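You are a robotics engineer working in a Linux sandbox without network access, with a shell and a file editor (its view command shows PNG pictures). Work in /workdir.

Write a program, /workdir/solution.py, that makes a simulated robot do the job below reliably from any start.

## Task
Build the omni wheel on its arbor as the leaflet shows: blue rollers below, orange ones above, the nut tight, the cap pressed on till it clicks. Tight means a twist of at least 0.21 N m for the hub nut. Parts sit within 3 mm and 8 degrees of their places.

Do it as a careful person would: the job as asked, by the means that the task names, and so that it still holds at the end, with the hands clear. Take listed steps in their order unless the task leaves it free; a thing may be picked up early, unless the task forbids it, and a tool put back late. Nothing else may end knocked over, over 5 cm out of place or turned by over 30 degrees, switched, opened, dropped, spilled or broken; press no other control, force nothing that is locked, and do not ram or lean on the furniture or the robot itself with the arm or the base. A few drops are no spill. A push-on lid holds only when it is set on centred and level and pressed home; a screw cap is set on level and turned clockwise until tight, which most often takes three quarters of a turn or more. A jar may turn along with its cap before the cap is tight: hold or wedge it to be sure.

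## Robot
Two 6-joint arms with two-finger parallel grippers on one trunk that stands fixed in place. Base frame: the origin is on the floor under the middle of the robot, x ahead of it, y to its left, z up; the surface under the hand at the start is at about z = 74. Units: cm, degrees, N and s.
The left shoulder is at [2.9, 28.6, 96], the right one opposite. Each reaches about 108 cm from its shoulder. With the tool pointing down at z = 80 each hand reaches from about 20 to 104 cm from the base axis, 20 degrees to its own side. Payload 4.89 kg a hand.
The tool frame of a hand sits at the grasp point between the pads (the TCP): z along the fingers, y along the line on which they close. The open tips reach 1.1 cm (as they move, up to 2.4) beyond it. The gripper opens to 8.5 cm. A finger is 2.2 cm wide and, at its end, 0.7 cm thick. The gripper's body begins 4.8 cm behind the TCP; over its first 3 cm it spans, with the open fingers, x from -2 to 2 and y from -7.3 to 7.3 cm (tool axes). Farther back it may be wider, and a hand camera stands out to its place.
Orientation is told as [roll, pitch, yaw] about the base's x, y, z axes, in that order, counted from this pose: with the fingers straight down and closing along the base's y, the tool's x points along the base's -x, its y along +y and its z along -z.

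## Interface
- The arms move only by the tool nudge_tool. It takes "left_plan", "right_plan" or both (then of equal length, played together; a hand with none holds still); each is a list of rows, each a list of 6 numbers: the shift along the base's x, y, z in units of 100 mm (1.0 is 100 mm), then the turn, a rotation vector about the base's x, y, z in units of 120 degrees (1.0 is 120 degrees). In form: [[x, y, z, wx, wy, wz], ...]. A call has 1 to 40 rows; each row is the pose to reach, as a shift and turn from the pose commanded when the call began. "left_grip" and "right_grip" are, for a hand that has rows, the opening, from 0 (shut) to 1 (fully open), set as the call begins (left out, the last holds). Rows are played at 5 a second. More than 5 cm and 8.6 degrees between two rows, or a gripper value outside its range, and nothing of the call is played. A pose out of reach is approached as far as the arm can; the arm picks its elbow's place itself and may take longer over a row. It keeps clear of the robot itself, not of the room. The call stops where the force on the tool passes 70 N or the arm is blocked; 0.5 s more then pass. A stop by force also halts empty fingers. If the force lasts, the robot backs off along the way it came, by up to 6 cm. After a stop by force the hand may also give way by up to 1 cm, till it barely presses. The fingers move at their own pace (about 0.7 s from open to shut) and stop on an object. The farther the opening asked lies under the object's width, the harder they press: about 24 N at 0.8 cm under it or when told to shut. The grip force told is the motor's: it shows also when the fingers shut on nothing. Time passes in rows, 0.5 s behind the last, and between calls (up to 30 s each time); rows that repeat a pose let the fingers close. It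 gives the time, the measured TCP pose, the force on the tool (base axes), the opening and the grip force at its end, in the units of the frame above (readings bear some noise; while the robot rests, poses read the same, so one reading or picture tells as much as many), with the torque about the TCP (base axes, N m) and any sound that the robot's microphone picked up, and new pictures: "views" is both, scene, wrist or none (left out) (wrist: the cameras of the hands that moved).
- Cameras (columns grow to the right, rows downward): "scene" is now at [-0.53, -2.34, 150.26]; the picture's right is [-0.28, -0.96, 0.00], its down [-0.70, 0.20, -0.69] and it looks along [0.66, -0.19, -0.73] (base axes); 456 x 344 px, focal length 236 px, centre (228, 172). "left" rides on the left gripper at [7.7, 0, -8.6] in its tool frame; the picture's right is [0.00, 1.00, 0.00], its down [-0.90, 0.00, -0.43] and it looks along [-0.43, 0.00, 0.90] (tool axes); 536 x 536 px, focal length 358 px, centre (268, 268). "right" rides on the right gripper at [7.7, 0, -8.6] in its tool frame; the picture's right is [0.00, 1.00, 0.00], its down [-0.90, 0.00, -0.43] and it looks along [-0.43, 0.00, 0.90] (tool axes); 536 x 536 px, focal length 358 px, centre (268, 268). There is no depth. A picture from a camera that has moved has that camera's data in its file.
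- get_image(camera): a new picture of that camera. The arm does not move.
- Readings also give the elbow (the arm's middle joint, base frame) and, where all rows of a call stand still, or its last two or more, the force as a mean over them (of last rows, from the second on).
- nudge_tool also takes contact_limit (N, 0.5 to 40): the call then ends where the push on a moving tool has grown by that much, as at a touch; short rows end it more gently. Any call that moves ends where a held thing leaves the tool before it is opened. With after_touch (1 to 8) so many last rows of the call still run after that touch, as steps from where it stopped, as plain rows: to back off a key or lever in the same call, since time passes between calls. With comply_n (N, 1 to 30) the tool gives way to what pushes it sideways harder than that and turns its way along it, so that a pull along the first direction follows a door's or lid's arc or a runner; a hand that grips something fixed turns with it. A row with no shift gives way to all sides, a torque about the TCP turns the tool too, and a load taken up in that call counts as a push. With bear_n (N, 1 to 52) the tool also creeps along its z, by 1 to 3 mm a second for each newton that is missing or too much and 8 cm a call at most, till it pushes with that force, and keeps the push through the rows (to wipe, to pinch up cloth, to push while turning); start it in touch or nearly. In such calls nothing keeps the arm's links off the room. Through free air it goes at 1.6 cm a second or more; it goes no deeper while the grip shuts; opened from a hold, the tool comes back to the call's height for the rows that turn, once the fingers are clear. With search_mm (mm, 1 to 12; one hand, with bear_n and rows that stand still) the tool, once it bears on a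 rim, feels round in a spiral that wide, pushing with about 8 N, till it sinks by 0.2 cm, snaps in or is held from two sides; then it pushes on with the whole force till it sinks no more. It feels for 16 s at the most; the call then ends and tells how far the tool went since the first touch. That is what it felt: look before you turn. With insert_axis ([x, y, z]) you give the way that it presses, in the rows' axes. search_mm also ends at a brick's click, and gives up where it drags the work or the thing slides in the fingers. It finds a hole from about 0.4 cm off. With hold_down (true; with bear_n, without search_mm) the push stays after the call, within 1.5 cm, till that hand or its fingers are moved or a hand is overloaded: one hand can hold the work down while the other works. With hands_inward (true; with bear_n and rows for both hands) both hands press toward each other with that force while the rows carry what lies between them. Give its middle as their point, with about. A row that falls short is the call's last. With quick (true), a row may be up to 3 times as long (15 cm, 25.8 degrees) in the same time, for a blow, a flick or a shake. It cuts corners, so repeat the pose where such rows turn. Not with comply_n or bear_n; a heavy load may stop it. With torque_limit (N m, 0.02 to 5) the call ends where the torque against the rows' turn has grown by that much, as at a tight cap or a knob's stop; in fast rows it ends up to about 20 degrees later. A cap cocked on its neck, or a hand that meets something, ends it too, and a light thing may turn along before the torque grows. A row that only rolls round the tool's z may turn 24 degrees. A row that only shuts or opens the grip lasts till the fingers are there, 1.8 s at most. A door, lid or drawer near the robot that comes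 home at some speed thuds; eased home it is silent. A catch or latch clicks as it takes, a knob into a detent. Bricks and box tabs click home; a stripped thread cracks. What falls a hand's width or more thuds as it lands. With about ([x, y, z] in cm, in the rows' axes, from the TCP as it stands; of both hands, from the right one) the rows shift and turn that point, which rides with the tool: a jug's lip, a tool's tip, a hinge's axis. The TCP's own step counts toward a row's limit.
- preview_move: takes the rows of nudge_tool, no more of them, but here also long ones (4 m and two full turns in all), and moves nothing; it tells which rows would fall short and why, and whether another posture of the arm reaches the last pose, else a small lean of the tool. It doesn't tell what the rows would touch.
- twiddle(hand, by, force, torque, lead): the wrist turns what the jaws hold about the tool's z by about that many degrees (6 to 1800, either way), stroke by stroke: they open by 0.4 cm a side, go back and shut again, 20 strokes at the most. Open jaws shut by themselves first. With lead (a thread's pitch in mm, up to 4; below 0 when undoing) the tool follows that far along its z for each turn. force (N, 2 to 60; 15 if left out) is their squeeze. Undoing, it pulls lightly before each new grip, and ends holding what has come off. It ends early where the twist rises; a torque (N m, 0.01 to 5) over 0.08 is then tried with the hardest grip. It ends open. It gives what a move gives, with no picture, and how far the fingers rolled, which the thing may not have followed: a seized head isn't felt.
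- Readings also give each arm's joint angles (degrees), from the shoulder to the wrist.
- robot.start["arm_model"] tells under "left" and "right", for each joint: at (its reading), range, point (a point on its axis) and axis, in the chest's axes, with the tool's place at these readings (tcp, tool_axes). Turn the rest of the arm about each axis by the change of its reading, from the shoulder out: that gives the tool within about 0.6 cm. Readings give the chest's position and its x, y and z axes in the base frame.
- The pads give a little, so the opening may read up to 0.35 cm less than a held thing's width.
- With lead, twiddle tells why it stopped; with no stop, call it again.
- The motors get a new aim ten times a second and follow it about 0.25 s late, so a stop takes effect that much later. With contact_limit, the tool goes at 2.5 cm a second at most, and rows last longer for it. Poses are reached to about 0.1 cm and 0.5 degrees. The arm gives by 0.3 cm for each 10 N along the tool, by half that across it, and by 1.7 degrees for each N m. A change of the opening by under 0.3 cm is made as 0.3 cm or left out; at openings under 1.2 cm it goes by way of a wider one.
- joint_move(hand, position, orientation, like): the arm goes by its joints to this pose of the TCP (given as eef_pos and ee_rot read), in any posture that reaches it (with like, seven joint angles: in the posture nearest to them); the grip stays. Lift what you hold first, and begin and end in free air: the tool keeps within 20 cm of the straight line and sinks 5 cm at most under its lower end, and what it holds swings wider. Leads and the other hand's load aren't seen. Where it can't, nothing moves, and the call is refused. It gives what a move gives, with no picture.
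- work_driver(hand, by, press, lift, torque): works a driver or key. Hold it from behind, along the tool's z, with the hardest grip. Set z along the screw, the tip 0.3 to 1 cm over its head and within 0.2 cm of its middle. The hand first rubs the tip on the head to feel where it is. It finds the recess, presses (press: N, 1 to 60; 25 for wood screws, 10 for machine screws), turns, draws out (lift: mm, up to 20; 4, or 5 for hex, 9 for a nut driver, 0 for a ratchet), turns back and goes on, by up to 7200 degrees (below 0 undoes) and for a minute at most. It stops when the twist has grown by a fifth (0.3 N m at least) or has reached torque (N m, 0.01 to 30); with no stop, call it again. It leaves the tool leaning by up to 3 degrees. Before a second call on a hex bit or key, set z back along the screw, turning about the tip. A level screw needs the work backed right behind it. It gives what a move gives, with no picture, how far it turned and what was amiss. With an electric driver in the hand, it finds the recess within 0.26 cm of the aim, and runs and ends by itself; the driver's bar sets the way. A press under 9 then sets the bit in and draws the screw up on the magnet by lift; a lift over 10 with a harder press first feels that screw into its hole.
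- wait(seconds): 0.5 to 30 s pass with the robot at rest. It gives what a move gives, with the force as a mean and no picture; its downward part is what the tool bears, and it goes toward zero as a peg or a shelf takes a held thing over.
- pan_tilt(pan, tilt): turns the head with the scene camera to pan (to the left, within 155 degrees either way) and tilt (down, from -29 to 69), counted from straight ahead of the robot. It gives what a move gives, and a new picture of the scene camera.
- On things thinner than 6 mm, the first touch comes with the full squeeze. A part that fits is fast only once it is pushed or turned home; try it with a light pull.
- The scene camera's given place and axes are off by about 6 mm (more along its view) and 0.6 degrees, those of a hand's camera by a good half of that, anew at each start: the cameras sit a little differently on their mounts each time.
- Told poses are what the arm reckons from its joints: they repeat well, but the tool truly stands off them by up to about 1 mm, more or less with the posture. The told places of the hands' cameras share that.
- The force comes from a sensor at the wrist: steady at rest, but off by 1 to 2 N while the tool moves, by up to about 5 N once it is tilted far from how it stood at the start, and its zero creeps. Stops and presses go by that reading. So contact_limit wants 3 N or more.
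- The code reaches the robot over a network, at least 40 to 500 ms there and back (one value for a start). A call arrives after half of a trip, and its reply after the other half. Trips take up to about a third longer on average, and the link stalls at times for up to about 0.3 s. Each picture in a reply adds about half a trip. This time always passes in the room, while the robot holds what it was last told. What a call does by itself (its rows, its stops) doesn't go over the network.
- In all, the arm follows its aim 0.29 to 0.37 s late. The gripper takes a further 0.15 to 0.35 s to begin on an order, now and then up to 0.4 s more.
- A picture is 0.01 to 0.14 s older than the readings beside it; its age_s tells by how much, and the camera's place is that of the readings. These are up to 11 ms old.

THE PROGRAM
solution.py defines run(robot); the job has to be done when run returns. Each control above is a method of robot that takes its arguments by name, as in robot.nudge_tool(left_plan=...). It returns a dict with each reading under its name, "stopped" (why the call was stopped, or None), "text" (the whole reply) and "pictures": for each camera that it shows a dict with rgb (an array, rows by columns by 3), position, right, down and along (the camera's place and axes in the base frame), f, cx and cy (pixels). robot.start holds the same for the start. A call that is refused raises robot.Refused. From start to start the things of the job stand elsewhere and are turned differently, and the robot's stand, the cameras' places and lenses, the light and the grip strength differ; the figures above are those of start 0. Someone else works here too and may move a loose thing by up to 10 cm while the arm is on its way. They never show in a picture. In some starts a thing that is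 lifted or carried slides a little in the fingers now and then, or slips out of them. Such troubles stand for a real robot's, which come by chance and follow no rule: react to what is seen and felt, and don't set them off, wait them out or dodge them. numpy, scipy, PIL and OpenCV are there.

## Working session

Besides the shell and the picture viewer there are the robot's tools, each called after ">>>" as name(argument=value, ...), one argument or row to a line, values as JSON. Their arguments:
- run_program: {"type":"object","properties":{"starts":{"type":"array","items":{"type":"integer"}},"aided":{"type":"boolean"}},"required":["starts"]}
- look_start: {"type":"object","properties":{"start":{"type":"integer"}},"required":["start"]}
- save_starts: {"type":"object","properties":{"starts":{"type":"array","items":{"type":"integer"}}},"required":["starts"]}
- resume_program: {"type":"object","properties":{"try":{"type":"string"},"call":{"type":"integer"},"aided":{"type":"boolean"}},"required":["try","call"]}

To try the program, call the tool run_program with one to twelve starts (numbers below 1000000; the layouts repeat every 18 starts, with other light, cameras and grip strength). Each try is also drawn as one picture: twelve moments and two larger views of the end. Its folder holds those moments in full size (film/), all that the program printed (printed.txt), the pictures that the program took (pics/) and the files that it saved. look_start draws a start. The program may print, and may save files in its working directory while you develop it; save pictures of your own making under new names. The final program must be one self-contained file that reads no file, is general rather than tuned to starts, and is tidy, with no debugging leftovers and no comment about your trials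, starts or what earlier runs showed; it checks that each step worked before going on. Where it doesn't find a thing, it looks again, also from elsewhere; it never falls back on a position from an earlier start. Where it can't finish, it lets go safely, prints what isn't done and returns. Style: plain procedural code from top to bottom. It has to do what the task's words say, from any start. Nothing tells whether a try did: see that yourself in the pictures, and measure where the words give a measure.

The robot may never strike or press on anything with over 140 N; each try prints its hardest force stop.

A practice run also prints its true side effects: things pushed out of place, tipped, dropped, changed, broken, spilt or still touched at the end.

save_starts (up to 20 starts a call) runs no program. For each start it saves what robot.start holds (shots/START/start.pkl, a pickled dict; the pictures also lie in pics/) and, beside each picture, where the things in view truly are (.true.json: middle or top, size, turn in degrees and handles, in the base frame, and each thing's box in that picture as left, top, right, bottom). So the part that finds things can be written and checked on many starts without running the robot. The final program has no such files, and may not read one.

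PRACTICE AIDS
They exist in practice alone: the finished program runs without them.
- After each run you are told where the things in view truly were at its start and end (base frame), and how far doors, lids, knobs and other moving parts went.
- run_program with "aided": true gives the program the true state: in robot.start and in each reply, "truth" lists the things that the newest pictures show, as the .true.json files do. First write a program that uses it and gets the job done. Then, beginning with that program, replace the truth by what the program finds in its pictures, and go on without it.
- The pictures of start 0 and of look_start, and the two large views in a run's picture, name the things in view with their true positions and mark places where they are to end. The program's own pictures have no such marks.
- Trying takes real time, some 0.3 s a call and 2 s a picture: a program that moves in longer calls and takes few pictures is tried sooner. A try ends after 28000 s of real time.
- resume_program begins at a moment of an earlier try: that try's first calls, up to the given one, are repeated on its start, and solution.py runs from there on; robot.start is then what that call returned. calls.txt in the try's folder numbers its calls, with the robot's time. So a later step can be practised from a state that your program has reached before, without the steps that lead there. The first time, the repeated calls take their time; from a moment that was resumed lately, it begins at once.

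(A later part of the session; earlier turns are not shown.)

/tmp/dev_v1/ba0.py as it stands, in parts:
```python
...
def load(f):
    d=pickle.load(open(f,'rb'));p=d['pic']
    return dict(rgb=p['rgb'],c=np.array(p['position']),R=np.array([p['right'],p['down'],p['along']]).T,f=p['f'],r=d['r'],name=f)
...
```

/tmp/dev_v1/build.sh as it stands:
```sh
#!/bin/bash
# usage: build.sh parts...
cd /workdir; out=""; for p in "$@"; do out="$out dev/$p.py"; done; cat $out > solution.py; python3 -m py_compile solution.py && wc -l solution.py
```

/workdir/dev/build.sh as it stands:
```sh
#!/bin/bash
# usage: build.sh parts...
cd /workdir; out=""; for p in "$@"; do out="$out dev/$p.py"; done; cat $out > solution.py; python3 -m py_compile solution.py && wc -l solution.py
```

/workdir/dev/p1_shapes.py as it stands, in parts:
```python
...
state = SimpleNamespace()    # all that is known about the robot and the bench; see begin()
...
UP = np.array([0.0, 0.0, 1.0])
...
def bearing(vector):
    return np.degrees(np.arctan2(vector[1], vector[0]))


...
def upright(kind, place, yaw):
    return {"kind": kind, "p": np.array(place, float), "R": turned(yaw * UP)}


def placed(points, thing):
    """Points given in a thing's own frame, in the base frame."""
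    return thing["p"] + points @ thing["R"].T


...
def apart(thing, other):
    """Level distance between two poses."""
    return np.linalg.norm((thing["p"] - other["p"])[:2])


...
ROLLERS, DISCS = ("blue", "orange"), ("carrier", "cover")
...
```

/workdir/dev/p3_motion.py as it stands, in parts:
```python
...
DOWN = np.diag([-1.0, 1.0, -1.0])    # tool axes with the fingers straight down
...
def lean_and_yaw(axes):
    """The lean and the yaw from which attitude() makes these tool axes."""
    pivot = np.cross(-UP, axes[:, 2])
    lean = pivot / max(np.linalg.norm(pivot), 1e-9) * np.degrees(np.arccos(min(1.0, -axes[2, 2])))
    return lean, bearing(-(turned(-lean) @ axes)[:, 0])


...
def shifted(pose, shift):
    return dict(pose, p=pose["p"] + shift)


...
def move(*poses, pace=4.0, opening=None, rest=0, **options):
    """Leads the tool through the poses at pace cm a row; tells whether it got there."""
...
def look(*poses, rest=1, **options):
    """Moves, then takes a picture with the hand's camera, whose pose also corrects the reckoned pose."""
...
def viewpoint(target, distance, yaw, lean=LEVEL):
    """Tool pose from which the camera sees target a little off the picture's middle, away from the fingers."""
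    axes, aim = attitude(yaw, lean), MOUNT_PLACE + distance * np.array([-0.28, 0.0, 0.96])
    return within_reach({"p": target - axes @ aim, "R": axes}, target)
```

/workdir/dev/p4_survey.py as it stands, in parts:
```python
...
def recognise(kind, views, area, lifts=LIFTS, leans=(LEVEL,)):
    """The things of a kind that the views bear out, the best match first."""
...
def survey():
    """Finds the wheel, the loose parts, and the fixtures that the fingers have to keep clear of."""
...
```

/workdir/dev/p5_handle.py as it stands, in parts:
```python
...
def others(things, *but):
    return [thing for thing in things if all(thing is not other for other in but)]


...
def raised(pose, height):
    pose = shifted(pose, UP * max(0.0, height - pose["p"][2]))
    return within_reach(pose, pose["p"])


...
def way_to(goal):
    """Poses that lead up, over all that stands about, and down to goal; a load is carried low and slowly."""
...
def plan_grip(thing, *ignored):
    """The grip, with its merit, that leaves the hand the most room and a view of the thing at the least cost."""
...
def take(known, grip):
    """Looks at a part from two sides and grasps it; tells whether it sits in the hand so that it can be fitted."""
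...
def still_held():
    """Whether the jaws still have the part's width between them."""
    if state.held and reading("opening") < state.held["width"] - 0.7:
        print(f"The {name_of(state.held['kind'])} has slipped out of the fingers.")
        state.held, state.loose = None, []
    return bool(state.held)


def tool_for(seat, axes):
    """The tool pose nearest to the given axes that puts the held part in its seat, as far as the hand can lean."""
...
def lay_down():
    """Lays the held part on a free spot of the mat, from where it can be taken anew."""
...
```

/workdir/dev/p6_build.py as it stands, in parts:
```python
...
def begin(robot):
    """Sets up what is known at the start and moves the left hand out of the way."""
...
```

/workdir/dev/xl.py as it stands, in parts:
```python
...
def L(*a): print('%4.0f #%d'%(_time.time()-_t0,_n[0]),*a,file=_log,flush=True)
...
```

>>> run_program(
  starts=[19,20,21,22,23,24,25,26,27,28,29,30],
)

```text
start 19: the program ran to its end; ended at 1007 s after 576 calls; force stops 0; side effects: omni orange on the floor; picture: runs/032_start19/film.png
truly, at the start (base frame, cm): middle carrier middle [83.1, -9.5, 75.2], turned -32.0 degrees; wheel cover middle [85.2, -49.7, 75.0], turned 179.0 degrees; blue roller middle [79.6, 1.8, 75.2], turned 34.0 degrees; blue roller middle [58.7, -10.3, 75.2], turned 97.0 degrees; blue roller middle [89.0, -34.7, 75.2], turned 138.0 degrees; blue roller middle [78.9, -34.9, 75.2], turned -172.0 degrees; blue roller middle [66.8, -53.1, 75.2], turned 137.0 degrees; orange roller middle [61.7, -23.8, 75.2], turned 146.0 degrees; orange roller middle [61.2, -33.2, 75.2], turned 111.0 degrees; orange roller middle [68.6, -28.3, 75.7], turned 144.0 degrees; orange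 roller middle [62.1, -47.1, 75.2], turned -37.0 degrees; orange roller middle [60.4, -41.6, 75.2], turned -2.0 degrees; hub washer middle [61.0, -17.5, 75.5], turned -90.0 degrees; hub cap middle [76.2, -41.4, 74.9], turned -105.0 degrees; blade fuse middle [73.5, 20.0, 75.9], turned -90.0 degrees; network module middle [66.5, 26.5, 75.8], turned -90.0 degrees
truly, at the end (base frame, cm): middle carrier middle [83.1, -9.4, 75.2], turned -32.0 degrees; wheel cover middle [85.2, -49.7, 75.0], turned 179.0 degrees; blue roller middle [84.3, -15.6, 75.5], turned 94.0 degrees; blue roller middle [75.0, -24.1, 75.2], turned 99.0 degrees; blue roller middle [87.2, -29.7, 75.2], turned 137.0 degrees; blue roller middle [84.2, -27.2, 77.8], turned 53.0 degrees; blue roller middle [82.5, -31.5, 75.2], turned 172.0 degrees; orange roller middle [73.1, -22.1, 75.2], turned 76.0 degrees; orange roller middle [82.3, -26.6, 78.6], turned -130.0 degrees; orange roller middle [84.2, -21.9, 77.8], turned -56.0 degrees; orange roller middle [75.2, -31.1, 75.2], turned 164.0 degrees; hub washer middle [61.0, -17.5, 75.5], turned -90.0 degrees; hub nut middle [89.1, -22.1, 74.7], turned -7.0 degrees; hub cap middle [76.2, -41.4, 74.9], turned -105.0 degrees; lower carrier middle [80.6, -24.5, 80.1], turned -91.0 degrees; cooling fan middle [63.5, 43.5, 77.0], turned -90.0 degrees
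The blue roller could not be taken where it was seen last.
done

start 20: the program ran to its end; ended at 955 s after 585 calls; force stops 0; side effects: none; picture: runs/032_start20/film.png
truly, at the start (base frame, cm): middle carrier middle [87.8, 12.3, 75.2], turned 74.0 degrees; wheel cover middle [85.2, -37.1, 75.0], turned 17.0 degrees; blue roller middle [61.1, 3.7, 75.2], turned 159.0 degrees; blue roller middle [77.1, -23.8, 75.2], turned 17.0 degrees; blue roller middle [59.8, -26.7, 75.2], turned 39.0 degrees; blue roller middle [56.5, -36.7, 75.2], turned -123.0 degrees; blue roller middle [62.2, -14.1, 75.2], turned -100.0 degrees; orange roller middle [56.6, -2.0, 75.2], turned 102.0 degrees; orange roller middle [85.6, -1.3, 75.2], turned 173.0 degrees; orange roller middle [72.1, -44.3, 75.0], turned -10.0 degrees; orange roller middle [69.3, -11.8, 75.7], turned -41.0 degrees; orange roller middle [75.8, -38.1, 75.2], turned -96.0 degrees; hub washer middle [61.0, -7.5, 75.5], turned -90.0 degrees; hub nut middle [78.9, 1.5, 74.7], turned -41.0 degrees; hub cap middle [90.4, -23.3, 74.9], turned 134.0 degrees; blade fuse middle [73.5, 30.0, 75.9], turned -90.0 degrees
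truly, at the end (base frame, cm): middle carrier middle [87.8, 12.3, 75.2], turned 74.0 degrees; wheel cover middle [85.2, -37.1, 75.0], turned 17.0 degrees; blue roller middle [79.2, -10.2, 77.8], turned -162.0 degrees; blue roller middle [79.1, -16.8, 78.5], turned -21.0 degrees; blue roller middle [82.7, -16.9, 78.3], turned 0.0 degrees; blue roller middle [74.7, -17.5, 75.2], turned 61.0 degrees; blue roller middle [74.8, -14.5, 75.6], turned 68.0 degrees; orange roller middle [79.0, -18.8, 77.8], turned 162.0 degrees; orange roller middle [79.0, -10.6, 79.7], turned -164.0 degrees; orange roller middle [84.2, -11.9, 77.8], turned -55.0 degrees; orange roller middle [77.0, -21.8, 75.2], turned -25.0 degrees; hub washer middle [61.0, -7.5, 75.5], turned -90.0 degrees; hub nut middle [78.9, 1.5, 74.7], turned -41.0 degrees; hub cap middle [90.4, -23.3, 74.9], turned 134.0 degrees; lower carrier middle [80.6, -14.5, 80.1], turned -90.0 degrees; leaflet middle [105.5, -19.4, 87.3], turned -94.0 degrees
done

start 21: the program ran to its end; ended at 1036 s after 582 calls; force stops 0; side effects: none; picture: runs/032_start21/film.png
truly, at the start (base frame, cm): middle carrier middle [82.6, 3.4, 75.2], turned -72.0 degrees; wheel cover middle [83.1, -46.8, 75.0], turned 13.0 degrees; blue roller middle [61.4, -27.3, 75.2], turned 32.0 degrees; blue roller middle [61.9, -9.7, 75.2], turned -53.0 degrees; blue roller middle [78.6, -11.5, 75.2], turned -5.0 degrees; blue roller middle [80.8, -36.0, 75.2], turned 128.0 degrees; blue roller middle [62.4, -0.8, 75.2], turned -168.0 degrees; orange roller middle [65.0, -44.5, 75.2], turned 107.0 degrees; orange roller middle [61.1, -37.8, 75.2], turned 3.0 degrees; orange roller middle [72.5, -40.4, 75.4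], turned 26.0 degrees; orange roller middle [58.0, -49.5, 75.2], turned 175.0 degrees; orange roller middle [64.8, -50.8, 75.2], turned 134.0 degrees; hub washer middle [61.0, -17.5, 75.5], turned -90.0 degrees; hub nut middle [89.9, -29.1, 74.7], turned 166.0 degrees; hub cap middle [86.3, -36.5, 74.9], turned 47.0 degrees; network module middle [66.5, 26.5, 75.8], turned -90.0 degrees
truly, at the end (base frame, cm): middle carrier middle [82.6, 3.4, 75.2], turned -72.0 degrees; wheel cover middle [83.1, -46.8, 75.0], turned 13.0 degrees; blue roller middle [74.5, -25.3, 75.2], turned 97.0 degrees; blue roller middle [76.0, -24.5, 77.8], turned 89.0 degrees; blue roller middle [80.0, -21.8, 78.6], turned 14.0 degrees; blue roller middle [85.1, -33.9, 75.2], turned -109.0 degrees; blue roller middle [73.1, -16.2, 75.2], turned -129.0 degrees; orange roller middle [74.5, -29.4, 75.3], turned -12.0 degrees; orange roller middle [78.8, -34.2, 75.2], turned 89.0 degrees; orange roller middle [84.1, -21.8, 77.8], turned 125.0 degrees; hub washer middle [61.0, -17.5, 75.5], turned -90.0 degrees; hub nut middle [89.9, -29.1, 74.7], turned 166.0 degrees; hub cap middle [86.3, -36.5, 74.9], turned 47.0 degrees; cooling fan middle [63.5, 43.5, 77.0], turned -90.0 degrees; lower carrier middle [80.6, -24.5, 80.1], turned -90.0 degrees; network module middle [66.5, 26.5, 75.8], turned -90.0 degrees
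done

start 22: the program ran to its end; ended at 692 s after 431 calls; force stops 0; side effects: none; picture: runs/032_start22/film.png
truly, at the start (base frame, cm): middle carrier middle [88.8, 14.2, 75.2], turned 159.0 degrees; wheel cover middle [79.7, -43.1, 75.0], turned 89.0 degrees; blue roller middle [61.1, -16.5, 75.2], turned 92.0 degrees; blue roller middle [71.4, 13.8, 75.2], turned -26.0 degrees; blue roller middle [60.7, -2.0, 75.2], turned 178.0 degrees; blue roller middle [87.4, 4.0, 75.2], turned -171.0 degrees; blue roller middle [61.1, 3.3, 75.2], turned -174.0 degrees; orange roller middle [82.8, -1.7, 75.2], turned 53.0 degrees; orange roller middle [60.9, -33.1, 75.2], turned 15.0 degrees; orange roller middle [90.3, -19.0, 75.2], turned -143.0 degrees; orange roller middle [69.8, -14.9, 75.2], turned 160.0 degrees; orange roller middle [87.8, -31.7, 75.2], turned 146.0 degrees; hub washer middle [61.0, -7.5, 75.5], turned -90.0 degrees; hub nut middle [80.1, -26.0, 74.7], turned 19.0 degrees; hub cap middle [77.8, -4.1, 74.9], turned -48.0 degrees; lower carrier middle [80.6, -14.5, 80.1], turned -90.0 degrees
truly, at the end (base frame, cm): middle carrier middle [88.8, 14.2, 75.2], turned 159.0 degrees; wheel cover middle [79.7, -43.1, 75.0], turned 89.0 degrees; blue roller middle [72.5, -16.4, 75.2], turned 128.0 degrees; blue roller middle [84.2, -17.1, 78.4], turned 54.0 degrees; blue roller middle [77.7, -15.4, 78.6], turned 120.0 degrees; blue roller middle [84.2, -11.8, 77.8], turned 126.0 degrees; blue roller middle [68.8, 1.3, 75.7], turned 62.0 degrees; orange roller middle [75.6, -14.1, 75.7], turned -149.0 degrees; orange roller middle [89.5, -17.9, 75.2], turned -151.0 degrees; orange roller middle [72.4, -13.3,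 75.2], turned 143.0 degrees; orange roller middle [80.1, -22.8, 75.2], turned 134.0 degrees; hub washer middle [61.0, -7.5, 75.5], turned -90.0 degrees; hub nut middle [80.1, -26.0, 74.7], turned 19.0 degrees; hub cap middle [77.8, -4.1, 74.9], turned -48.0 degrees; lower carrier middle [80.6, -14.5, 80.1], turned -90.0 degrees; leaflet middle [108.2, -18.1, 87.3], turned -97.0 degrees
The blue roller could not be taken where it was seen last.
The blue roller could not be taken where it was seen last.
The blue roller could not be taken where it was seen last.
The blue roller could not be taken where it was seen last.
The blue roller could not be taken where it was seen last.
The blue roller could not be taken where it was seen last.
done

start 23: the program ran to its end; ended at 1180 s after 582 calls; force stops 0; side effects: none; picture: runs/032_start23/film.png
truly, at the start (base frame, cm): middle carrier middle [84.8, -10.2, 75.2], turned 175.0 degrees; wheel cover middle [85.7, -39.1, 75.0], turned 159.0 degrees; blue roller middle [63.7, -26.6, 75.2], turned 91.0 degrees; blue roller middle [59.4, -7.7, 75.2], turned -146.0 degrees; blue roller middle [75.3, -9.1, 75.2], turned -78.0 degrees; blue roller middle [80.5, -0.3, 75.2], turned 139.0 degrees; blue roller middle [59.0, -27.0, 75.2], turned 6.0 degrees; orange roller middle [60.7, -50.5, 75.2], turned 158.0 degrees; orange roller middle [89.6, -25.1, 75.2], turned -159.0 degrees; orange roller middle [75.1, -38.8, 75.2], turned 120.0 degrees; orange roller middle [61.7, -40.0, 75.2], turned 105.0 degrees; orange roller middle [80.7, -52.7, 75.2], turned 115.0 degrees; hub washer middle [61.0, -17.5, 75.5], turned -90.0 degrees; hub nut middle [60.7, -1.0, 74.7], turned 148.0 degrees; hub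 cap middle [60.8, -33.8, 74.9], turned -110.0 degrees
truly, at the end (base frame, cm): middle carrier middle [84.8, -10.2, 75.2], turned 175.0 degrees; wheel cover middle [85.7, -39.1, 75.0], turned 159.0 degrees; blue roller middle [74.7, -22.0, 75.2], turned 110.0 degrees; blue roller middle [83.2, -23.6, 78.5], turned -66.0 degrees; blue roller middle [84.4, -21.7, 78.2], turned 134.0 degrees; blue roller middle [80.2, -21.6, 78.4], turned 178.0 degrees; blue roller middle [86.6, -30.7, 75.2], turned -56.0 degrees; orange roller middle [74.9, -30.5, 75.2], turned 130.0 degrees; orange roller middle [89.3, -23.1, 75.2], turned -163.0 degrees; orange roller middle [79.9, -28.1, 78.5], turned 94.0 degrees; orange roller middle [76.0, -24.4, 77.8], turned 89.0 degrees; orange roller middle [78.5, -28.9, 76.5], turned -89.0 degrees; hub washer middle [61.0, -17.5, 75.5], turned -90.0 degrees; hub nut middle [60.7, -1.0, 74.7], turned 148.0 degrees; hub cap middle [60.8, -33.8, 74.9], turned -110.0 degrees; lower carrier middle [80.6, -24.5, 80.1], turned -91.0 degrees
done

start 24: the program ran to its end; ended at 985 s after 582 calls; force stops 0; side effects: omni blue on the floor; picture: runs/032_start24/film.png
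truly, at the start (base frame, cm): middle carrier middle [82.7, 7.7, 75.2], turned -30.0 degrees; wheel cover middle [84.4, -32.9, 75.0], turned -100.0 degrees; blue roller middle [57.0, 4.3, 75.2], turned -4.0 degrees; blue roller middle [62.9, -1.1, 75.2], turned -122.0 degrees; blue roller middle [63.3, -19.2, 75.2], turned 100.0 degrees; blue roller middle [89.5, -7.7, 75.2], turned -67.0 degrees; blue roller middle [61.4, -39.3, 75.2], turned 62.0 degrees; orange roller middle [60.9, -26.0, 75.2], turned -17.0 degrees; orange roller middle [77.7, -4.6, 75.2], turned -13.0 degrees; orange roller middle [74.5, -26.5, 75.2], turned 32.0 degrees; orange roller middle [58.5, -15.7, 75.2], turned 80.0 degrees; orange roller middle [75.5, -35.2, 75.2], turned -92.0 degrees; hub washer middle [61.0, -7.5, 75.5], turned -90.0 degrees; hub nut middle [68.5, 13.8, 74.7], turned 95.0 degrees; hub cap middle [89.5, -18.0, 74.9], turned -54.0 degrees; blade fuse middle [73.5, 30.0, 75.9], turned -90.0 degrees
truly, at the end (base frame, cm): middle carrier middle [82.7, 7.7, 75.2], turned -30.0 degrees; wheel cover middle [84.4, -32.9, 75.0], turned -100.0 degrees; blue roller middle [32.5, -8.4, 1.0], turned 112.0 degrees; blue roller middle [84.2, -17.2, 77.8], turned -126.0 degrees; blue roller middle [79.5, -16.9, 78.4], turned -15.0 degrees; blue roller middle [75.0, -15.8, 75.2], turned -94.0 degrees; blue roller middle [79.6, -19.1, 76.6], turned -127.0 degrees; orange roller middle [84.2, -11.8, 77.8], turned -54.0 degrees; orange roller middle [73.5, -13.5, 75.2], turned -153.0 degrees; orange roller middle [92.5, -24.8, 75.2], turned -128.0 degrees; hub washer middle [61.0, -7.5, 75.5], turned -90.0 degrees; hub nut middle [68.5, 13.8, 74.7], turned 95.0 degrees;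 hub cap middle [92.2, -17.5, 74.9], turned -58.0 degrees; lower carrier middle [80.6, -14.4, 80.1], turned -90.0 degrees; cooling fan middle [63.5, 53.5, 77.0], turned -90.0 degrees; network module middle [66.5, 36.5, 75.8], turned -90.0 degrees
done

start 25: the program ran to its end; ended at 1007 s after 582 calls; force stops 0; side effects: none; picture: runs/032_start25/film.png
truly, at the start (base frame, cm): middle carrier middle [77.5, 7.0, 75.2], turned 126.0 degrees; wheel cover middle [79.0, -39.3, 75.0], turned 14.0 degrees; blue roller middle [55.3, -20.4, 75.2], turned 38.0 degrees; blue roller middle [57.6, 11.6, 75.2], turned 157.0 degrees; blue roller middle [85.0, -18.7, 75.2], turned -3.0 degrees; blue roller middle [70.7, -4.1, 75.2], turned 170.0 degrees; blue roller middle [64.2, 13.8, 75.2], turned 68.0 degrees; orange roller middle [82.6, -26.5, 75.2], turned 142.0 degrees; orange roller middle [58.7, 3.3, 75.2], turned 106.0 degrees; orange roller middle [55.9, -35.2, 75.2], turned 9.0 degrees; orange roller middle [67.9, -30.5, 75.3], turned -20.0 degrees; orange roller middle [54.2, -28.5, 75.2], turned 178.0 degrees; hub washer middle [56.0, -7.5, 75.5], turned -90.0 degrees; hub nut middle [59.1, -2.8, 74.7], turned -130.0 degrees; network module middle [61.5, 36.5, 75.8], turned -90.0 degrees; blade fuse middle [68.5, 30.0, 75.9], turned -90.0 degrees
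truly, at the end (base frame, cm): middle carrier middle [77.5, 7.0, 75.2], turned 126.0 degrees; wheel cover middle [79.0, -39.3, 75.0], turned 14.0 degrees; blue roller middle [75.0, -32.6, 75.2], turned -47.0 degrees; blue roller middle [77.8, -15.9, 78.5], turned -132.0 degrees; blue roller middle [68.7, -9.7, 75.2], turned -26.0 degrees; blue roller middle [73.9, -16.8, 78.6], turned -22.0 degrees; orange roller middle [79.1, -17.2, 77.8], turned -127.0 degrees; orange roller middle [79.2, -11.8, 77.8], turned -54.0 degrees; orange roller middle [77.4, -12.6, 78.6], turned -46.0 degrees; orange roller middle [70.6, -14.0, 75.9], turned -160.0 degrees; orange roller middle [74.2, -18.8, 77.8], turned 162.0 degrees; hub washer middle [56.0, -7.5, 75.5], turned -90.0 degrees; hub nut middle [59.1, -2.8, 74.7], turned -131.0 degrees; lower carrier middle [75.6, -14.5, 80.1], turned -90.0 degrees; cooling fan middle [58.5, 53.5, 77.0], turned -90.0 degrees; network module middle [61.5, 36.5, 75.8], turned -90.0 degrees
done

start 26: the program ran to its end; ended at 900 s after 581 calls; force stops 0; side effects: none; picture: runs/032_start26/film.png
truly, at the start (base frame, cm): middle carrier middle [81.2, 2.3, 75.2], turned -17.0 degrees; wheel cover middle [84.0, -42.9, 75.0], turned -117.0 degrees; blue roller middle [81.1, -9.4, 75.2], turned -34.0 degrees; blue roller middle [57.6, -21.3, 75.2], turned 97.0 degrees; blue roller middle [58.3, 0.4, 75.2], turned 44.0 degrees; blue roller middle [89.7, -30.3, 75.2], turned 81.0 degrees; blue roller middle [70.3, -18.5, 75.2], turned 173.0 degrees; orange roller middle [70.4, -12.8, 75.7], turned -153.0 degrees; orange roller middle [63.7, -23.3, 75.2], turned -27.0 degrees; orange roller middle [73.6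, -42.0, 75.2], turned 73.0 degrees; orange roller middle [54.9, -31.0, 75.0], turned 104.0 degrees; orange roller middle [60.9, -40.3, 75.2], turned 159.0 degrees; hub washer middle [61.0, -12.5, 75.5], turned -90.0 degrees; hub nut middle [89.3, -23.5, 74.7], turned -79.0 degrees; hub cap middle [84.2, -30.0, 74.9], turned -144.0 degrees; blade fuse middle [73.5, 25.0, 75.9], turned -90.0 degrees
truly, at the end (base frame, cm): middle carrier middle [81.2, 2.3, 75.2], turned -17.0 degrees; wheel cover middle [84.0, -42.9, 75.0], turned -117.0 degrees; blue roller middle [80.2, -11.1, 75.2], turned -24.0 degrees; blue roller middle [73.8, -22.2, 75.2], turned -3.0 degrees; blue roller middle [76.0, -19.5, 77.8], turned 90.0 degrees; blue roller middle [90.2, -30.5, 75.2], turned 81.0 degrees; blue roller middle [84.3, -22.0, 77.8], turned -125.0 degrees; orange roller middle [82.0, -16.9, 79.7], turned -124.0 degrees; orange roller middle [75.1, -20.2, 75.6], turned 109.0 degrees; orange roller middle [79.0, -32.6, 75.2], turned 158.0 degrees; orange roller middle [84.1, -16.7, 77.8], turned 127.0 degrees; orange roller middle [81.4, -23.3, 79.2], turned 36.0 degrees; hub washer middle [61.0, -12.5, 75.5], turned -90.0 degrees; hub nut middle [89.3, -23.5, 74.7], turned -79.0 degrees; hub cap middle [84.2, -30.0, 74.9], turned -144.0 degrees; cooling fan middle [63.5, 48.5, 77.0], turned -90.0 degrees
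The orange roller has slipped out of the fingers.
done

start 27: the program ran to its end; ended at 1084 s after 587 calls; force stops 0; side effects: none; picture: runs/032_start27/film.png
truly, at the start (base frame, cm): middle carrier middle [71.8, 2.6, 75.2], turned -117.0 degrees; wheel cover middle [71.1, -35.6, 75.0], turned -74.0 degrees; blue roller middle [63.8, 13.7, 75.2], turned 130.0 degrees; blue roller middle [51.9, 13.7, 75.2], turned 49.0 degrees; blue roller middle [57.0, -7.8, 75.7], turned 1.0 degrees; blue roller middle [52.2, -38.4, 75.2], turned 169.0 degrees; blue roller middle [50.8, -0.9, 75.2], turned -122.0 degrees; orange roller middle [51.0, -14.1, 75.2], turned 85.0 degrees; orange roller middle [55.1, -21.2, 75.4], turned -174.0 degrees; orange roller middle [49.3, -32.9, 75.2], turned -162.0 degrees; orange roller middle [58.0, -16.2, 75.4], turned 96.0 degrees; orange roller middle [64.5, -16.6, 75.2], turned 96.0 degrees; hub washer middle [51.0, -7.5, 75.5], turned -90.0 degrees; hub nut middle [49.2, 6.6, 74.7], turned 142.0 degrees; hub cap middle [72.6, -25.2, 74.9], turned 26.0 degrees; blade fuse middle [63.5, 30.0, 75.9], turned -90.0 degrees
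truly, at the end (base frame, cm): middle carrier middle [71.9, 2.6, 75.2], turned -117.0 degrees; wheel cover middle [71.1, -35.6, 75.0], turned -74.0 degrees; blue roller middle [68.0, -2.6, 75.2], turned -15.0 degrees; blue roller middle [69.1, -10.2, 77.8], turned 18.0 degrees; blue roller middle [67.8, -14.3, 78.5], turned -91.0 degrees; blue roller middle [66.0, -14.6, 77.8], turned -90.0 degrees; blue roller middle [58.8, -10.5, 75.7], turned 61.0 degrees; orange roller middle [73.6, -12.6, 78.8], turned -50.0 degrees; orange roller middle [74.9, -25.6, 75.2], turned 160.0 degrees; orange roller middle [69.1, -18.8, 77.8], turned 162.0 degrees; orange roller middle [70.4, -6.9, 75.2], turned 80.0 degrees; orange roller middle [64.5, -16.6, 75.2], turned 96.0 degrees; hub washer middle [51.0, -7.5, 75.5], turned -90.0 degrees; hub nut middle [49.2, 6.6, 74.7], turned 142.0 degrees; hub cap middle [72.3, -25.6, 74.9], turned 27.0 degrees; processor module middle [63.0, 36.5, 75.8], turned -90.0 degrees
The blue roller could not be taken where it was seen last.
The blue roller could not be taken where it was seen last.
done

start 28: the program ran to its end; ended at 993 s after 584 calls; force stops 0; side effects: none; picture: runs/032_start28/film.png
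truly, at the start (base frame, cm): middle carrier middle [84.4, 5.4, 75.2], turned -83.0 degrees; wheel cover middle [79.4, -37.9, 75.0], turned 95.0 degrees; blue roller middle [68.1, 11.9, 75.2], turned 36.0 degrees; blue roller middle [74.3, -1.4, 75.2], turned -68.0 degrees; blue roller middle [61.6, -0.3, 75.2], turned -155.0 degrees; blue roller middle [68.2, 0.6, 75.7], turned -13.0 degrees; blue roller middle [74.2, 11.0, 75.2], turned -177.0 degrees; orange roller middle [63.2, -12.6, 75.2], turned -21.0 degrees; orange roller middle [75.0, -26.3, 75.2], turned -77.0 degrees; orange roller middle [60.8, -29.6, 75.2], turned -161.0 degrees; orange roller middle [89.8, -38.2, 75.2], turned 140.0 degrees; orange roller middle [59.2, -23.0, 75.2], turned 153.0 degrees; hub washer middle [61.0, -7.5, 75.5], turned -90.0 degrees; hub nut middle [80.2, -27.1, 74.7], turned 24.0 degrees; hub cap middle [70.2, -14.9, 74.9], turned -175.0 degrees; lower carrier middle [80.6, -14.5, 80.1], turned -90.0 degrees
truly, at the end (base frame, cm): middle carrier middle [84.4, 5.4, 75.2], turned -83.0 degrees; wheel cover middle [79.4, -38.0, 75.0], turned 95.0 degrees; blue roller middle [79.0, -10.2, 77.8], turned 18.0 degrees; blue roller middle [74.4, -8.0, 75.2], turned -86.0 degrees; blue roller middle [84.5, -11.8, 76.2], turned -60.0 degrees; blue roller middle [77.2, -6.7, 75.2], turned 139.0 degrees; blue roller middle [78.7, -4.3, 75.2], turned 180.0 degrees; orange roller middle [84.0, -16.9, 78.2], turned 62.0 degrees; orange roller middle [74.2, -31.6, 75.2], turned 60.0 degrees; orange roller middle [107.7, -38.3, 75.5], turned 104.0 degrees; orange roller middle [76.0, -14.5, 77.8], turned -90.0 degrees; hub washer middle [61.0, -7.5, 75.5], turned -90.0 degrees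; hub nut middle [80.2, -27.1, 74.7], turned 24.0 degrees; hub cap middle [70.2, -14.9, 74.9], turned -175.0 degrees; lower carrier middle [80.6, -14.5, 80.1], turned -90.0 degrees; cooling fan middle [63.5, 53.5, 77.0], turned -90.0 degrees
done

start 29: the program ran to its end; ended at 977 s after 575 calls; force stops 0; side effects: none; picture: runs/032_start29/film.png
truly, at the start (base frame, cm): middle carrier middle [83.7, 8.3, 75.2], turned -56.0 degrees; wheel cover middle [84.5, -36.3, 75.0], turned 73.0 degrees; blue roller middle [88.9, -23.7, 75.2], turned 122.0 degrees; blue roller middle [80.9, -25.6, 75.2], turned -78.0 degrees; blue roller middle [61.0, -25.4, 75.2], turned -162.0 degrees; blue roller middle [86.0, -2.9, 75.2], turned -169.0 degrees; blue roller middle [63.5, 8.8, 75.2], turned -99.0 degrees; orange roller middle [61.5, -37.9, 75.2], turned -160.0 degrees; orange roller middle [73.7, -29.7, 75.2], turned -143.0 degrees; orange roller middle [60.7, -12.1, 75.2], turned 9.0 degrees; orange roller middle [59.5, -18.9, 75.2], turned -87.0 degrees; orange roller middle [61.0, -31.4, 75.2], turned -81.0 degrees; hub washer middle [61.0, -7.5, 75.5], turned -90.0 degrees; hub cap middle [57.1, -30.1, 74.9], turned -63.0 degrees; blade fuse middle [73.5, 30.0, 75.9], turned -90.0 degrees; network module middle [66.5, 36.5, 75.8], turned -90.0 degrees
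truly, at the end (base frame, cm): middle carrier middle [83.7, 8.4, 75.2], turned -56.0 degrees; wheel cover middle [84.5, -36.3, 75.0], turned 73.0 degrees; blue roller middle [86.3, -20.6, 75.2], turned -114.0 degrees; blue roller middle [78.8, -19.8, 75.8], turned -159.0 degrees; blue roller middle [75.4, -14.7, 75.6], turned 4.0 degrees; blue roller middle [80.2, -12.1, 79.0], turned -171.0 degrees; blue roller middle [79.1, -10.4, 78.5], turned -169.0 degrees; orange roller middle [74.1, -18.1, 75.2], turned -167.0 degrees; orange roller middle [82.6, -16.2, 78.5], turned 60.0 degrees; orange roller middle [84.2, -17.1, 77.8], turned 54.0 degrees; orange roller middle [79.6, -17.0, 78.6], turned 164.0 degrees; orange roller middle [79.1, -18.7, 77.8], turned -17.0 degrees; hub washer middle [61.0, -7.5, 75.5], turned -90.0 degrees; hub nut middle [90.4, -13.9, 74.7], turned 145.0 degrees; lower carrier middle [80.6, -14.5, 80.1], turned -90.0 degrees; leaflet middle [105.2, -24.0, 87.3], turned -92.0 degrees
The blue roller could not be taken where it was seen last.
The blue roller has slipped out of the fingers.
done

start 30: the program ran to its end; ended at 1090 s after 587 calls; force stops 0; side effects: none; picture: runs/032_start30/film.png
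truly, at the start (base frame, cm): middle carrier middle [80.6, 7.6, 75.2], turned 179.0 degrees; wheel cover middle [84.8, -41.7, 75.0], turned -164.0 degrees; blue roller middle [69.6, -25.1, 75.7], turned -63.0 degrees; blue roller middle [64.1, 2.5, 75.2], turned -147.0 degrees; blue roller middle [60.6, -5.3, 75.2], turned 47.0 degrees; blue roller middle [63.6, -21.2, 75.2], turned 123.0 degrees; blue roller middle [56.7, -24.5, 75.2], turned 131.0 degrees; orange roller middle [59.5, -41.0, 75.2], turned -175.0 degrees; orange roller middle [82.3, -7.3, 75.2], turned 123.0 degrees; orange roller middle [74.5, -44.4, 75.2], turned -68.0 degrees; orange roller middle [60.6, -30.9, 75.2], turned -91.0 degrees; orange roller middle [66.4, -52.8, 75.0], turned -7.0 degrees; hub washer middle [61.0, -12.5, 75.5], turned -90.0 degrees; hub nut middle [61.8, 4.2, 74.7], turned -143.0 degrees; hub cap middle [86.2, -28.8, 74.9], turned -4.0 degrees; blade fuse middle [73.5, 25.0, 75.9], turned -90.0 degrees
truly, at the end (base frame, cm): middle carrier middle [80.6, 7.6, 75.2], turned 179.0 degrees; wheel cover middle [84.8, -41.7, 75.0], turned -164.0 degrees; blue roller middle [75.7, -20.1, 78.7], turned -90.0 degrees; blue roller middle [77.6, -27.7, 75.2], turned 127.0 degrees; blue roller middle [72.8, -18.2, 75.2], turned 92.0 degrees; blue roller middle [77.6, -20.0, 79.2], turned 90.0 degrees; blue roller middle [74.8, -19.4, 75.2], turned -112.0 degrees; orange roller middle [91.0, -18.1, 75.2], turned 16.0 degrees; orange roller middle [79.4, -23.0, 78.9], turned 161.0 degrees; orange roller middle [83.9, -22.6, 78.6], turned 54.0 degrees; orange roller middle [83.0, -20.8, 79.4], turned 61.0 degrees; hub washer middle [61.0, -12.5, 75.5], turned -90.0 degrees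; hub nut middle [61.8, 4.2, 74.7], turned -143.0 degrees; hub cap middle [86.2, -28.8, 74.9], turned -4.0 degrees; lower carrier middle [80.4, -20.0, 80.9], turned -90.0 degrees; cooling fan middle [63.5, 48.5, 77.0], turned -90.0 degrees
The blue roller could not be taken where it was seen last.
The blue roller could not be taken where it was seen last.
The orange roller could not be taken where it was seen last.
The orange roller has slipped out of the fingers.
done
```

```bash
cd /workdir; cat > dev/s12.py <<'EOF'
import glob,re,sys,ast,numpy as np
R={'old':[],'new':[]}
for d in sorted(glob.glob('runs/%s_start*'%sys.argv[1])):
    for l in open(d+'/log.txt'):
        m=re.search(r'#(\d+) DROPTEST (\w+) at (\[.*?\]) lost (-?\d+) new (.*)',l)
        if not m: continue
        at=np.array(ast.literal_eval(m[3]));new=np.array(ast.literal_eval(m[5])).reshape(-1,3)
        dist=np.linalg.norm((new-at)[:,:2],axis=1).max() if len(new) else np.nan
        R[m[2]].append((*at,dist,int(m[4])))
        if int(m[4])>0 and not len(new) or dist>13: print(d[5:],m[1],m[2],at,'lost',m[4],new.tolist())
for k,v in R.items():
    v=np.array(v)
    if not len(v): continue
    d=v[:,3];print(k,len(v),'height',v[:,2].mean().round(1),'dist med/90/max',np.nanpercentile(d,[50,75,90,100]).round(1),'nan',np.isnan(d).sum())
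v=np.array(R['old']+R['new'])
for lo,hi in ((0,5.5),(5.5,8),(8,20)):
    s=v[(v[:,2]>=lo)&(v[:,2]<hi)];print(lo,hi,len(s),np.nanpercentile(s[:,3],[50,75,90,100]).round(1))
EOF
python3 dev/s12.py 032
```

```text
032_start19 369 new [-9.5 -6.2  4.6] lost 1 []
032_start21 122 old [ -5.4 -13.9  10.6] lost 0 [[12.0, -8.1, 1.0]]
032_start21 582 old [ 3.6  6.1 11.6] lost 0 [[8.7, 21.2, 1.1]]
032_start22 99 new [ 6.5  5.  11.6] lost 1 []
032_start22 122 old [9.5 2.6 9.1] lost 0 [[-9.2, 40.2, 1.1]]
032_start22 145 new [ 1.6 -1.7  8.6] lost 0 [[16.4, 41.4, 1.2], [9.5, 2.7, 3.6]]
032_start22 168 old [-6.5 16.  11.4] lost 0 [[-5.9, 15.8, 1.6], [-9.2, 40.3, 1.0]]
032_start22 191 new [ 13.2 -17.3   4.6] lost 0 [[9.6, 2.7, 3.5], [12.4, -15.8, 0.9]]
032_start22 214 old [15.7 -4.5 13.4] lost 0 [[13.9, 38.7, 2.1], [14.9, -3.4, 1.0]]
032_start22 254 new [ 3.4 -2.9 10.6] lost -1 [[-8.8, 40.2, 1.0], [5.5, -8.3, 1.0], [0.9, 0.4, 1.5]]
032_start22 311 new [-4.8 -0.5  4.6] lost 0 [[-8.7, 40.2, 1.1], [-2.3, 1.2, 1.0]]
032_start22 351 old [-0.3 21.  12.6] lost 1 [[0.6, 16.5, 1.0], [9.5, 2.7, 4.0]]
032_start22 374 old [ 8.7 -0.9 12.6] lost 0 [[-9.3, 40.3, 1.0], [9.5, -2.6, 4.2]]
032_start22 431 new [-2.4 -0.5  6.6] lost -1 [[-2.2, -1.8, 1.0], [13.9, 38.7, 2.1], [0.9, 0.5, 1.5]]
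032_start23 145 new [-13.8 -26.1   4.6] lost 0 [[-10.3, -18.9, 1.0], [-14.6, -12.7, 1.1]]
032_start23 375 new [ -0.  -11.1   4.9] lost 0 [[-1.0, -8.4, 1.0], [8.1, 1.7, 6.0]]
032_start23 513 new [-0.9 -8.8  4.5] lost -1 [[-0.9, -8.7, 1.0], [7.9, 1.8, 6.3]]
032_start24 329 new [-10.2  16.3   4.6] lost 1 []
032_start25 490 old [ 9.4  2.6 12.9] lost 1 []
032_start25 582 old [ 2.7 -5.3 11.5] lost 0 [[5.4, -18.2, 1.0]]
032_start27 448 old [ 3.2 -5.4 10.5] lost 0 [[-0.4, -18.7, 1.0]]
032_start28 237 new [8.1 2.7 6.8] lost 1 []
032_start28 331 new [ 18.  -19.6  13.8] lost 1 []
032_start28 400 old [ 0.2 11.7  8.2] lost 0 [[1.4, 27.8, 0.9]]
032_start29 122 old [  1.1 -11.4  12.7] lost 0 [[-13.0, -9.3, 1.0]]
032_start29 415 new [ 8.9  0.8 12.6] lost 0 [[17.2, 9.4, 0.8], [6.8, -13.4, 1.0]]
032_start29 461 new [ 9.5 -2.7  7.7] lost 1 []
032_start30 145 new [ 3.  -5.7  7.7] lost 0 [[13.4, -14.7, 0.9]]
032_start30 355 old [ 9.4 -2.7  8. ] lost 1 []
032_start30 541 old [ 4.4 -4.3 12.7] lost 0 [[2.8, -8.2, 1.0], [20.2, -3.1, 0.8], [4.6, -3.6, 4.7]]
old 133 height 10.5 dist med/90/max [ 2.9  6.3 11.8 45. ] nan 2
new 134 height 6.7 dist med/90/max [ 3.   6.5 11.2 45.6] nan 6
0 5.5 70 [ 2.5  5.3  9.3 40.9]
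5.5 8 55 [ 2.4  5.3  8.8 42.5]
8 20 142 [ 3.3  8.1 13.4 45.6]
```

```bash
cd /workdir; cat > dev/s13.py <<'EOF'
import glob,re,sys,ast,numpy as np
rows=[]
for d in sorted(glob.glob('runs/%s_start*'%sys.argv[1])):
    for l in open(d+'/log.txt'):
        m=re.search(r'grasp True \[[^\]]*\] yaw (-?\d+)',l)
        if m: yaw=m[1]
        m=re.search(r'#(\d+) DROPTEST (\w+) at (\[.*?\]) lost (-?\d+) new (.*)',l)
        if m and ast.literal_eval(m[3])[0]<-4: rows.append((m[2],ast.literal_eval(m[3]),m[4],m[5],yaw,d[9:],m[1]))
for r in sorted(rows): print(*r)
EOF
python3 dev/s13.py 032; python3 - <<'EOF'
import pickle,glob,numpy as np
s=pickle.load(open(glob.glob('/workdir/runs/032_start19/state_*')[0],'rb'));m=s['mat'];print(m['half'])
for t in s['fixtures']+[s['wheel']]: print(t['kind'],((t['p']-m['p'])@m['R']).round(1))
EOF
```

```text
new [-17.6, 18.8, 4.5] 0 [[-12.4, 17.6, 1.1], [-17.7, 18.8, 1.0]] -4 start24 145
new [-15.6, -2.5, 4.6] 0 [[-15.7, -3.2, 1.0]] 6 start23 53
new [-15.2, 16.7, 4.5] 0 [[-15.0, 16.5, 1.0]] 34 start23 99
new [-13.8, -26.1, 4.6] 0 [[-10.3, -18.9, 1.0], [-14.6, -12.7, 1.1]] -22 start23 145
new [-13.8, -11.5, 4.5] 0 [[-12.8, -10.1, 1.1]] -17 start24 99
new [-13.6, -14.2, 4.6] -1 [[-12.4, -14.3, 1.1], [-16.8, -8.5, 0.9]] 19 start28 53
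new [-13.1, -23.5, 4.5] 0 [[-11.3, -21.2, 1.0]] 20 start29 231
new [-12.7, -19.3, 4.5] 0 [[-10.4, -13.3, 1.0]] -21 start26 237
new [-12.7, -5.3, 4.6] 0 [[-12.6, -1.5, 1.1]] 39 start25 99
new [-12.5, -23.9, 4.6] 0 [[-12.4, -23.1, 1.1]] -11 start27 145
new [-11.3, 0.6, 4.6] 0 [[-9.2, -0.3, 1.0]] 85 start27 53
new [-10.5, 15.7, 4.6] 0 [[-6.6, 15.9, 1.6]] 6 start22 53
new [-10.2, 16.3, 4.6] 1 [] -45 start24 329
new [-9.8, -11.0, 4.6] 0 [[-14.8, -7.9, 1.1]] 23 start28 469
new [-9.7, -19.9, 4.6] 0 [[-12.6, -20.9, 1.0]] -73 start21 191
new [-9.5, -6.2, 4.6] 1 [] -67 start19 369
new [-9.3, -16.1, 4.5] 0 [[-10.0, -15.4, 0.9]] -73 start21 237
new [-9.2, 11.7, 4.5] 0 [[-17.2, 15.7, 1.0]] -87 start29 185
new [-9.1, -2.0, 4.6] 0 [[-9.6, 0.1, 1.0]] 7 start23 191
new [-8.7, -2.6, 4.6] 0 [[0.0, 2.4, 1.0]] -85 start23 237
new [-7.7, -0.8, 5.5] 0 [[-3.9, -0.2, 0.9]] -34 start19 145
new [-6.7, -11.1, 4.6] 0 [[-5.8, -8.2, 1.6]] 10 start25 53
new [-6.7, 8.5, 5.6] 0 [[-6.4, 8.3, 1.5]] 44 start26 145
new [-5.3, 0.5, 4.6] 0 [[-4.4, 0.5, 1.0]] 80 start24 375
new [-5.3, 4.3, 5.4] 0 [[-5.7, 5.1, 1.7]] 78 start27 237
new [-5.1, -5.9, 4.6] 0 [[2.7, -9.7, 1.0]] 72 start28 561
new [-5.1, -2.0, 5.3] 0 [[-5.0, 1.3, 1.1]] -87 start27 99
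new [-4.9, -7.1, 4.6] 0 [[1.7, -11.1, 1.0]] -76 start26 99
new [-4.8, -0.5, 4.6] 0 [[-8.7, 40.2, 1.1], [-2.3, 1.2, 1.0]] -20 start22 311
old [-17.8, 1.3, 10.6] 0 [[-17.0, 1.1, 1.5]] 84 start28 446
old [-17.7, 18.8, 11.5] 0 [[-15.5, 23.9, 1.0]] -4 start24 168
old [-15.3, -21.5, 4.5] 0 [[-14.9, -23.8, 1.0]] 5 start30 76
old [-13.4, -8.9, 11.6] 0 [[-12.6, -8.1, 1.1]] -70 start19 168
old [-13.4, -8.8, 4.2] 0 [[-13.4, -8.9, 1.2]] -69 start19 76
old [-12.8, 1.9, 12.6] 0 [[-11.5, 1.9, 0.9]] -20 start28 76
old [-12.5, 18.2, 8.0] 0 [[-12.5, 18.8, 1.0]] -5 start21 214
old [-12.4, -23.1, 12.6] 0 [[-13.2, -22.9, 1.1]] -10 start27 260
old [-12.1, 10.3, 11.5] 0 [[-10.0, 10.9, 1.0]] -77 start20 217
old [-11.4, -6.6, 11.5] 0 [[-10.7, -7.8, 1.0]] 26 start30 217
old [-11.3, -1.8, 11.6] 0 [[-11.4, -6.6, 0.9]] -57 start30 168
old [-11.3, 22.1, 10.6] 0 [[-12.5, 18.2, 1.0]] 12 start21 76
old [-11.2, -5.3, 11.6] 0 [[-18.6, 1.3, 1.1]] -32 start28 354
old [-11.2, -1.5, 4.5] 0 [[-10.8, -0.9, 1.0]] -28 start29 346
old [-10.9, -12.6, 11.6] 0 [[-17.6, -9.6, 0.9], [-13.4, -15.1, 1.1]] 22 start28 306
old [-10.4, -13.3, 10.5] 0 [[-12.6, -12.9, 1.0]] -28 start26 260
old [-10.3, -18.9, 11.6] 0 [[-10.9, -19.7, 1.0]] -27 start23 398
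old [-10.1, 10.1, 11.6] 0 [[-3.7, 11.4, 1.3]] 25 start28 168
old [-9.8, -15.3, 4.2] 0 [[-14.8, -11.5, 0.9]] 30 start21 352
old [-9.8, -4.4, 10.6] 0 [[-11.2, -1.5, 1.0]] -87 start29 300
old [-7.6, 9.3, 12.6] 0 [[-9.6, 4.2, 1.0]] 58 start27 168
old [-7.4, -14.8, 10.6] 0 [[-5.3, -13.8, 1.6]] 62 start24 76
old [-6.5, 16.0, 11.4] 0 [[-5.9, 15.8, 1.6], [-9.2, 40.3, 1.0]] 74 start22 168
old [-5.5, 28.3, 11.6] 0 [[-4.5, 27.4, 0.9]] 68 start25 168
old [-5.4, -13.9, 10.6] 0 [[12.0, -8.1, 1.0]] -5 start21 122
old [-5.2, 5.8, 12.9] 0 [[-0.2, 9.1, 1.0]] 82 start27 494
old [-4.7, -9.1, 11.6] 0 [[-5.3, -4.7, 1.9]] 2 start21 168
old [-4.4, 12.0, 5.5] 0 [[-9.1, 10.4, 1.9]] 16 start25 306
[18.20000014 28.90000391]
foot [5.9 0.  0. ]
stand [-13.6   7.    0. ]
rack [-5.6 13.5 -0.1]
rack [ -5.6 -13.5  -0. ]
arbor [5.9 0.  4. ]
```

```bash
cd /workdir; cat > dev/x13.py <<'EOF'

def run(robot):
    begin(robot);survey()
    rng=np.random.default_rng(int(abs(robot.start['right_eef_pos'][0])*1000))
    fixed=[t for t in state.loose if t['kind'] not in ROLLERS]
    m=lambda p:((p-state.mat['p'])@state.mat['R']).round(1).tolist()
    def restock():
        x,y=state.mat['half']*[.5,.72]
        move(raised(state.tool,state.floor+15),opening=8.5)
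        views=[look(viewpoint(t,35,0)) for t in placed(np.array([(-x,-y,0),(-x,0,0),(-x,y,0)]),state.mat)]
        bench=dict(shifted(state.mat,-7*state.mat['R'][:,0]),half=state.mat['half']+[-2.5,5]);out=[]
        for kind in ROLLERS: out+=[t for t in recognise(kind,views,bench) if apart(t,state.wheel)>5][:5]
        state.loose=out+fixed+[t for t in far]
        return out
    far=[t for t in state.loose if t['kind'] in ROLLERS and m(t['p'])[0]>9]
    rollers=restock()
    for k in range(32):
        rollers=[t for t in state.loose if t['kind'] in ROLLERS]
        if not rollers: break
        g,t=max(((plan_grip(t),t) for t in rollers),key=lambda a:a[0]['merit']+.3*rng.random())
        if 'p' not in g: continue
        rest=others(rollers,t);far=others(far,t)
        take(t,g)
        if not state.held: restock();continue
        yaw=(0,90,45,0)[k%4]*rng.choice([-1,1])+rng.uniform(-8,8);h=(4.6,4.6,4.6,11)[k%4] if k%8!=6 else 11
        if k%8==6: yaw=90
        for _ in range(50):
            at=placed(np.array([rng.uniform(-12.5,-8),rng.uniform(3,23)*rng.choice([-1,1]),h]),state.mat)
            if all(apart({'p':at},u)>5 for u in state.loose): break
        pose=tool_for(upright(t['kind'],at,bearing(state.mat['R'][:,0])+yaw),DOWN)
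        if abs(lean_and_yaw(pose['R'])[1])>130: lay_down();continue
        move(*way_to(pose))
        if not still_held(): restock();continue
        move(shifted(pose,6*state.mat['R'][:,0]+3*UP),pace=3.4,opening=4.5 if state.held['width']<2.5 else 7,rest=6);state.held=None
        heard='thud' in state.reply['text']
        now=restock()
        new=[u for u in now if not any(apart(u,r)<.7 for r in rest)]
        L('DROPTEST2',round(abs(yaw)/45)*45,h,'at',m(at),'thud',heard,'new',[m(u['p']) for u in new])
    print('done')
EOF
dev/build.sh p1_shapes p2_vision p3_motion p4_survey p5_handle p6_build xc xl old_way x13
```

```text
1433 solution.py
```

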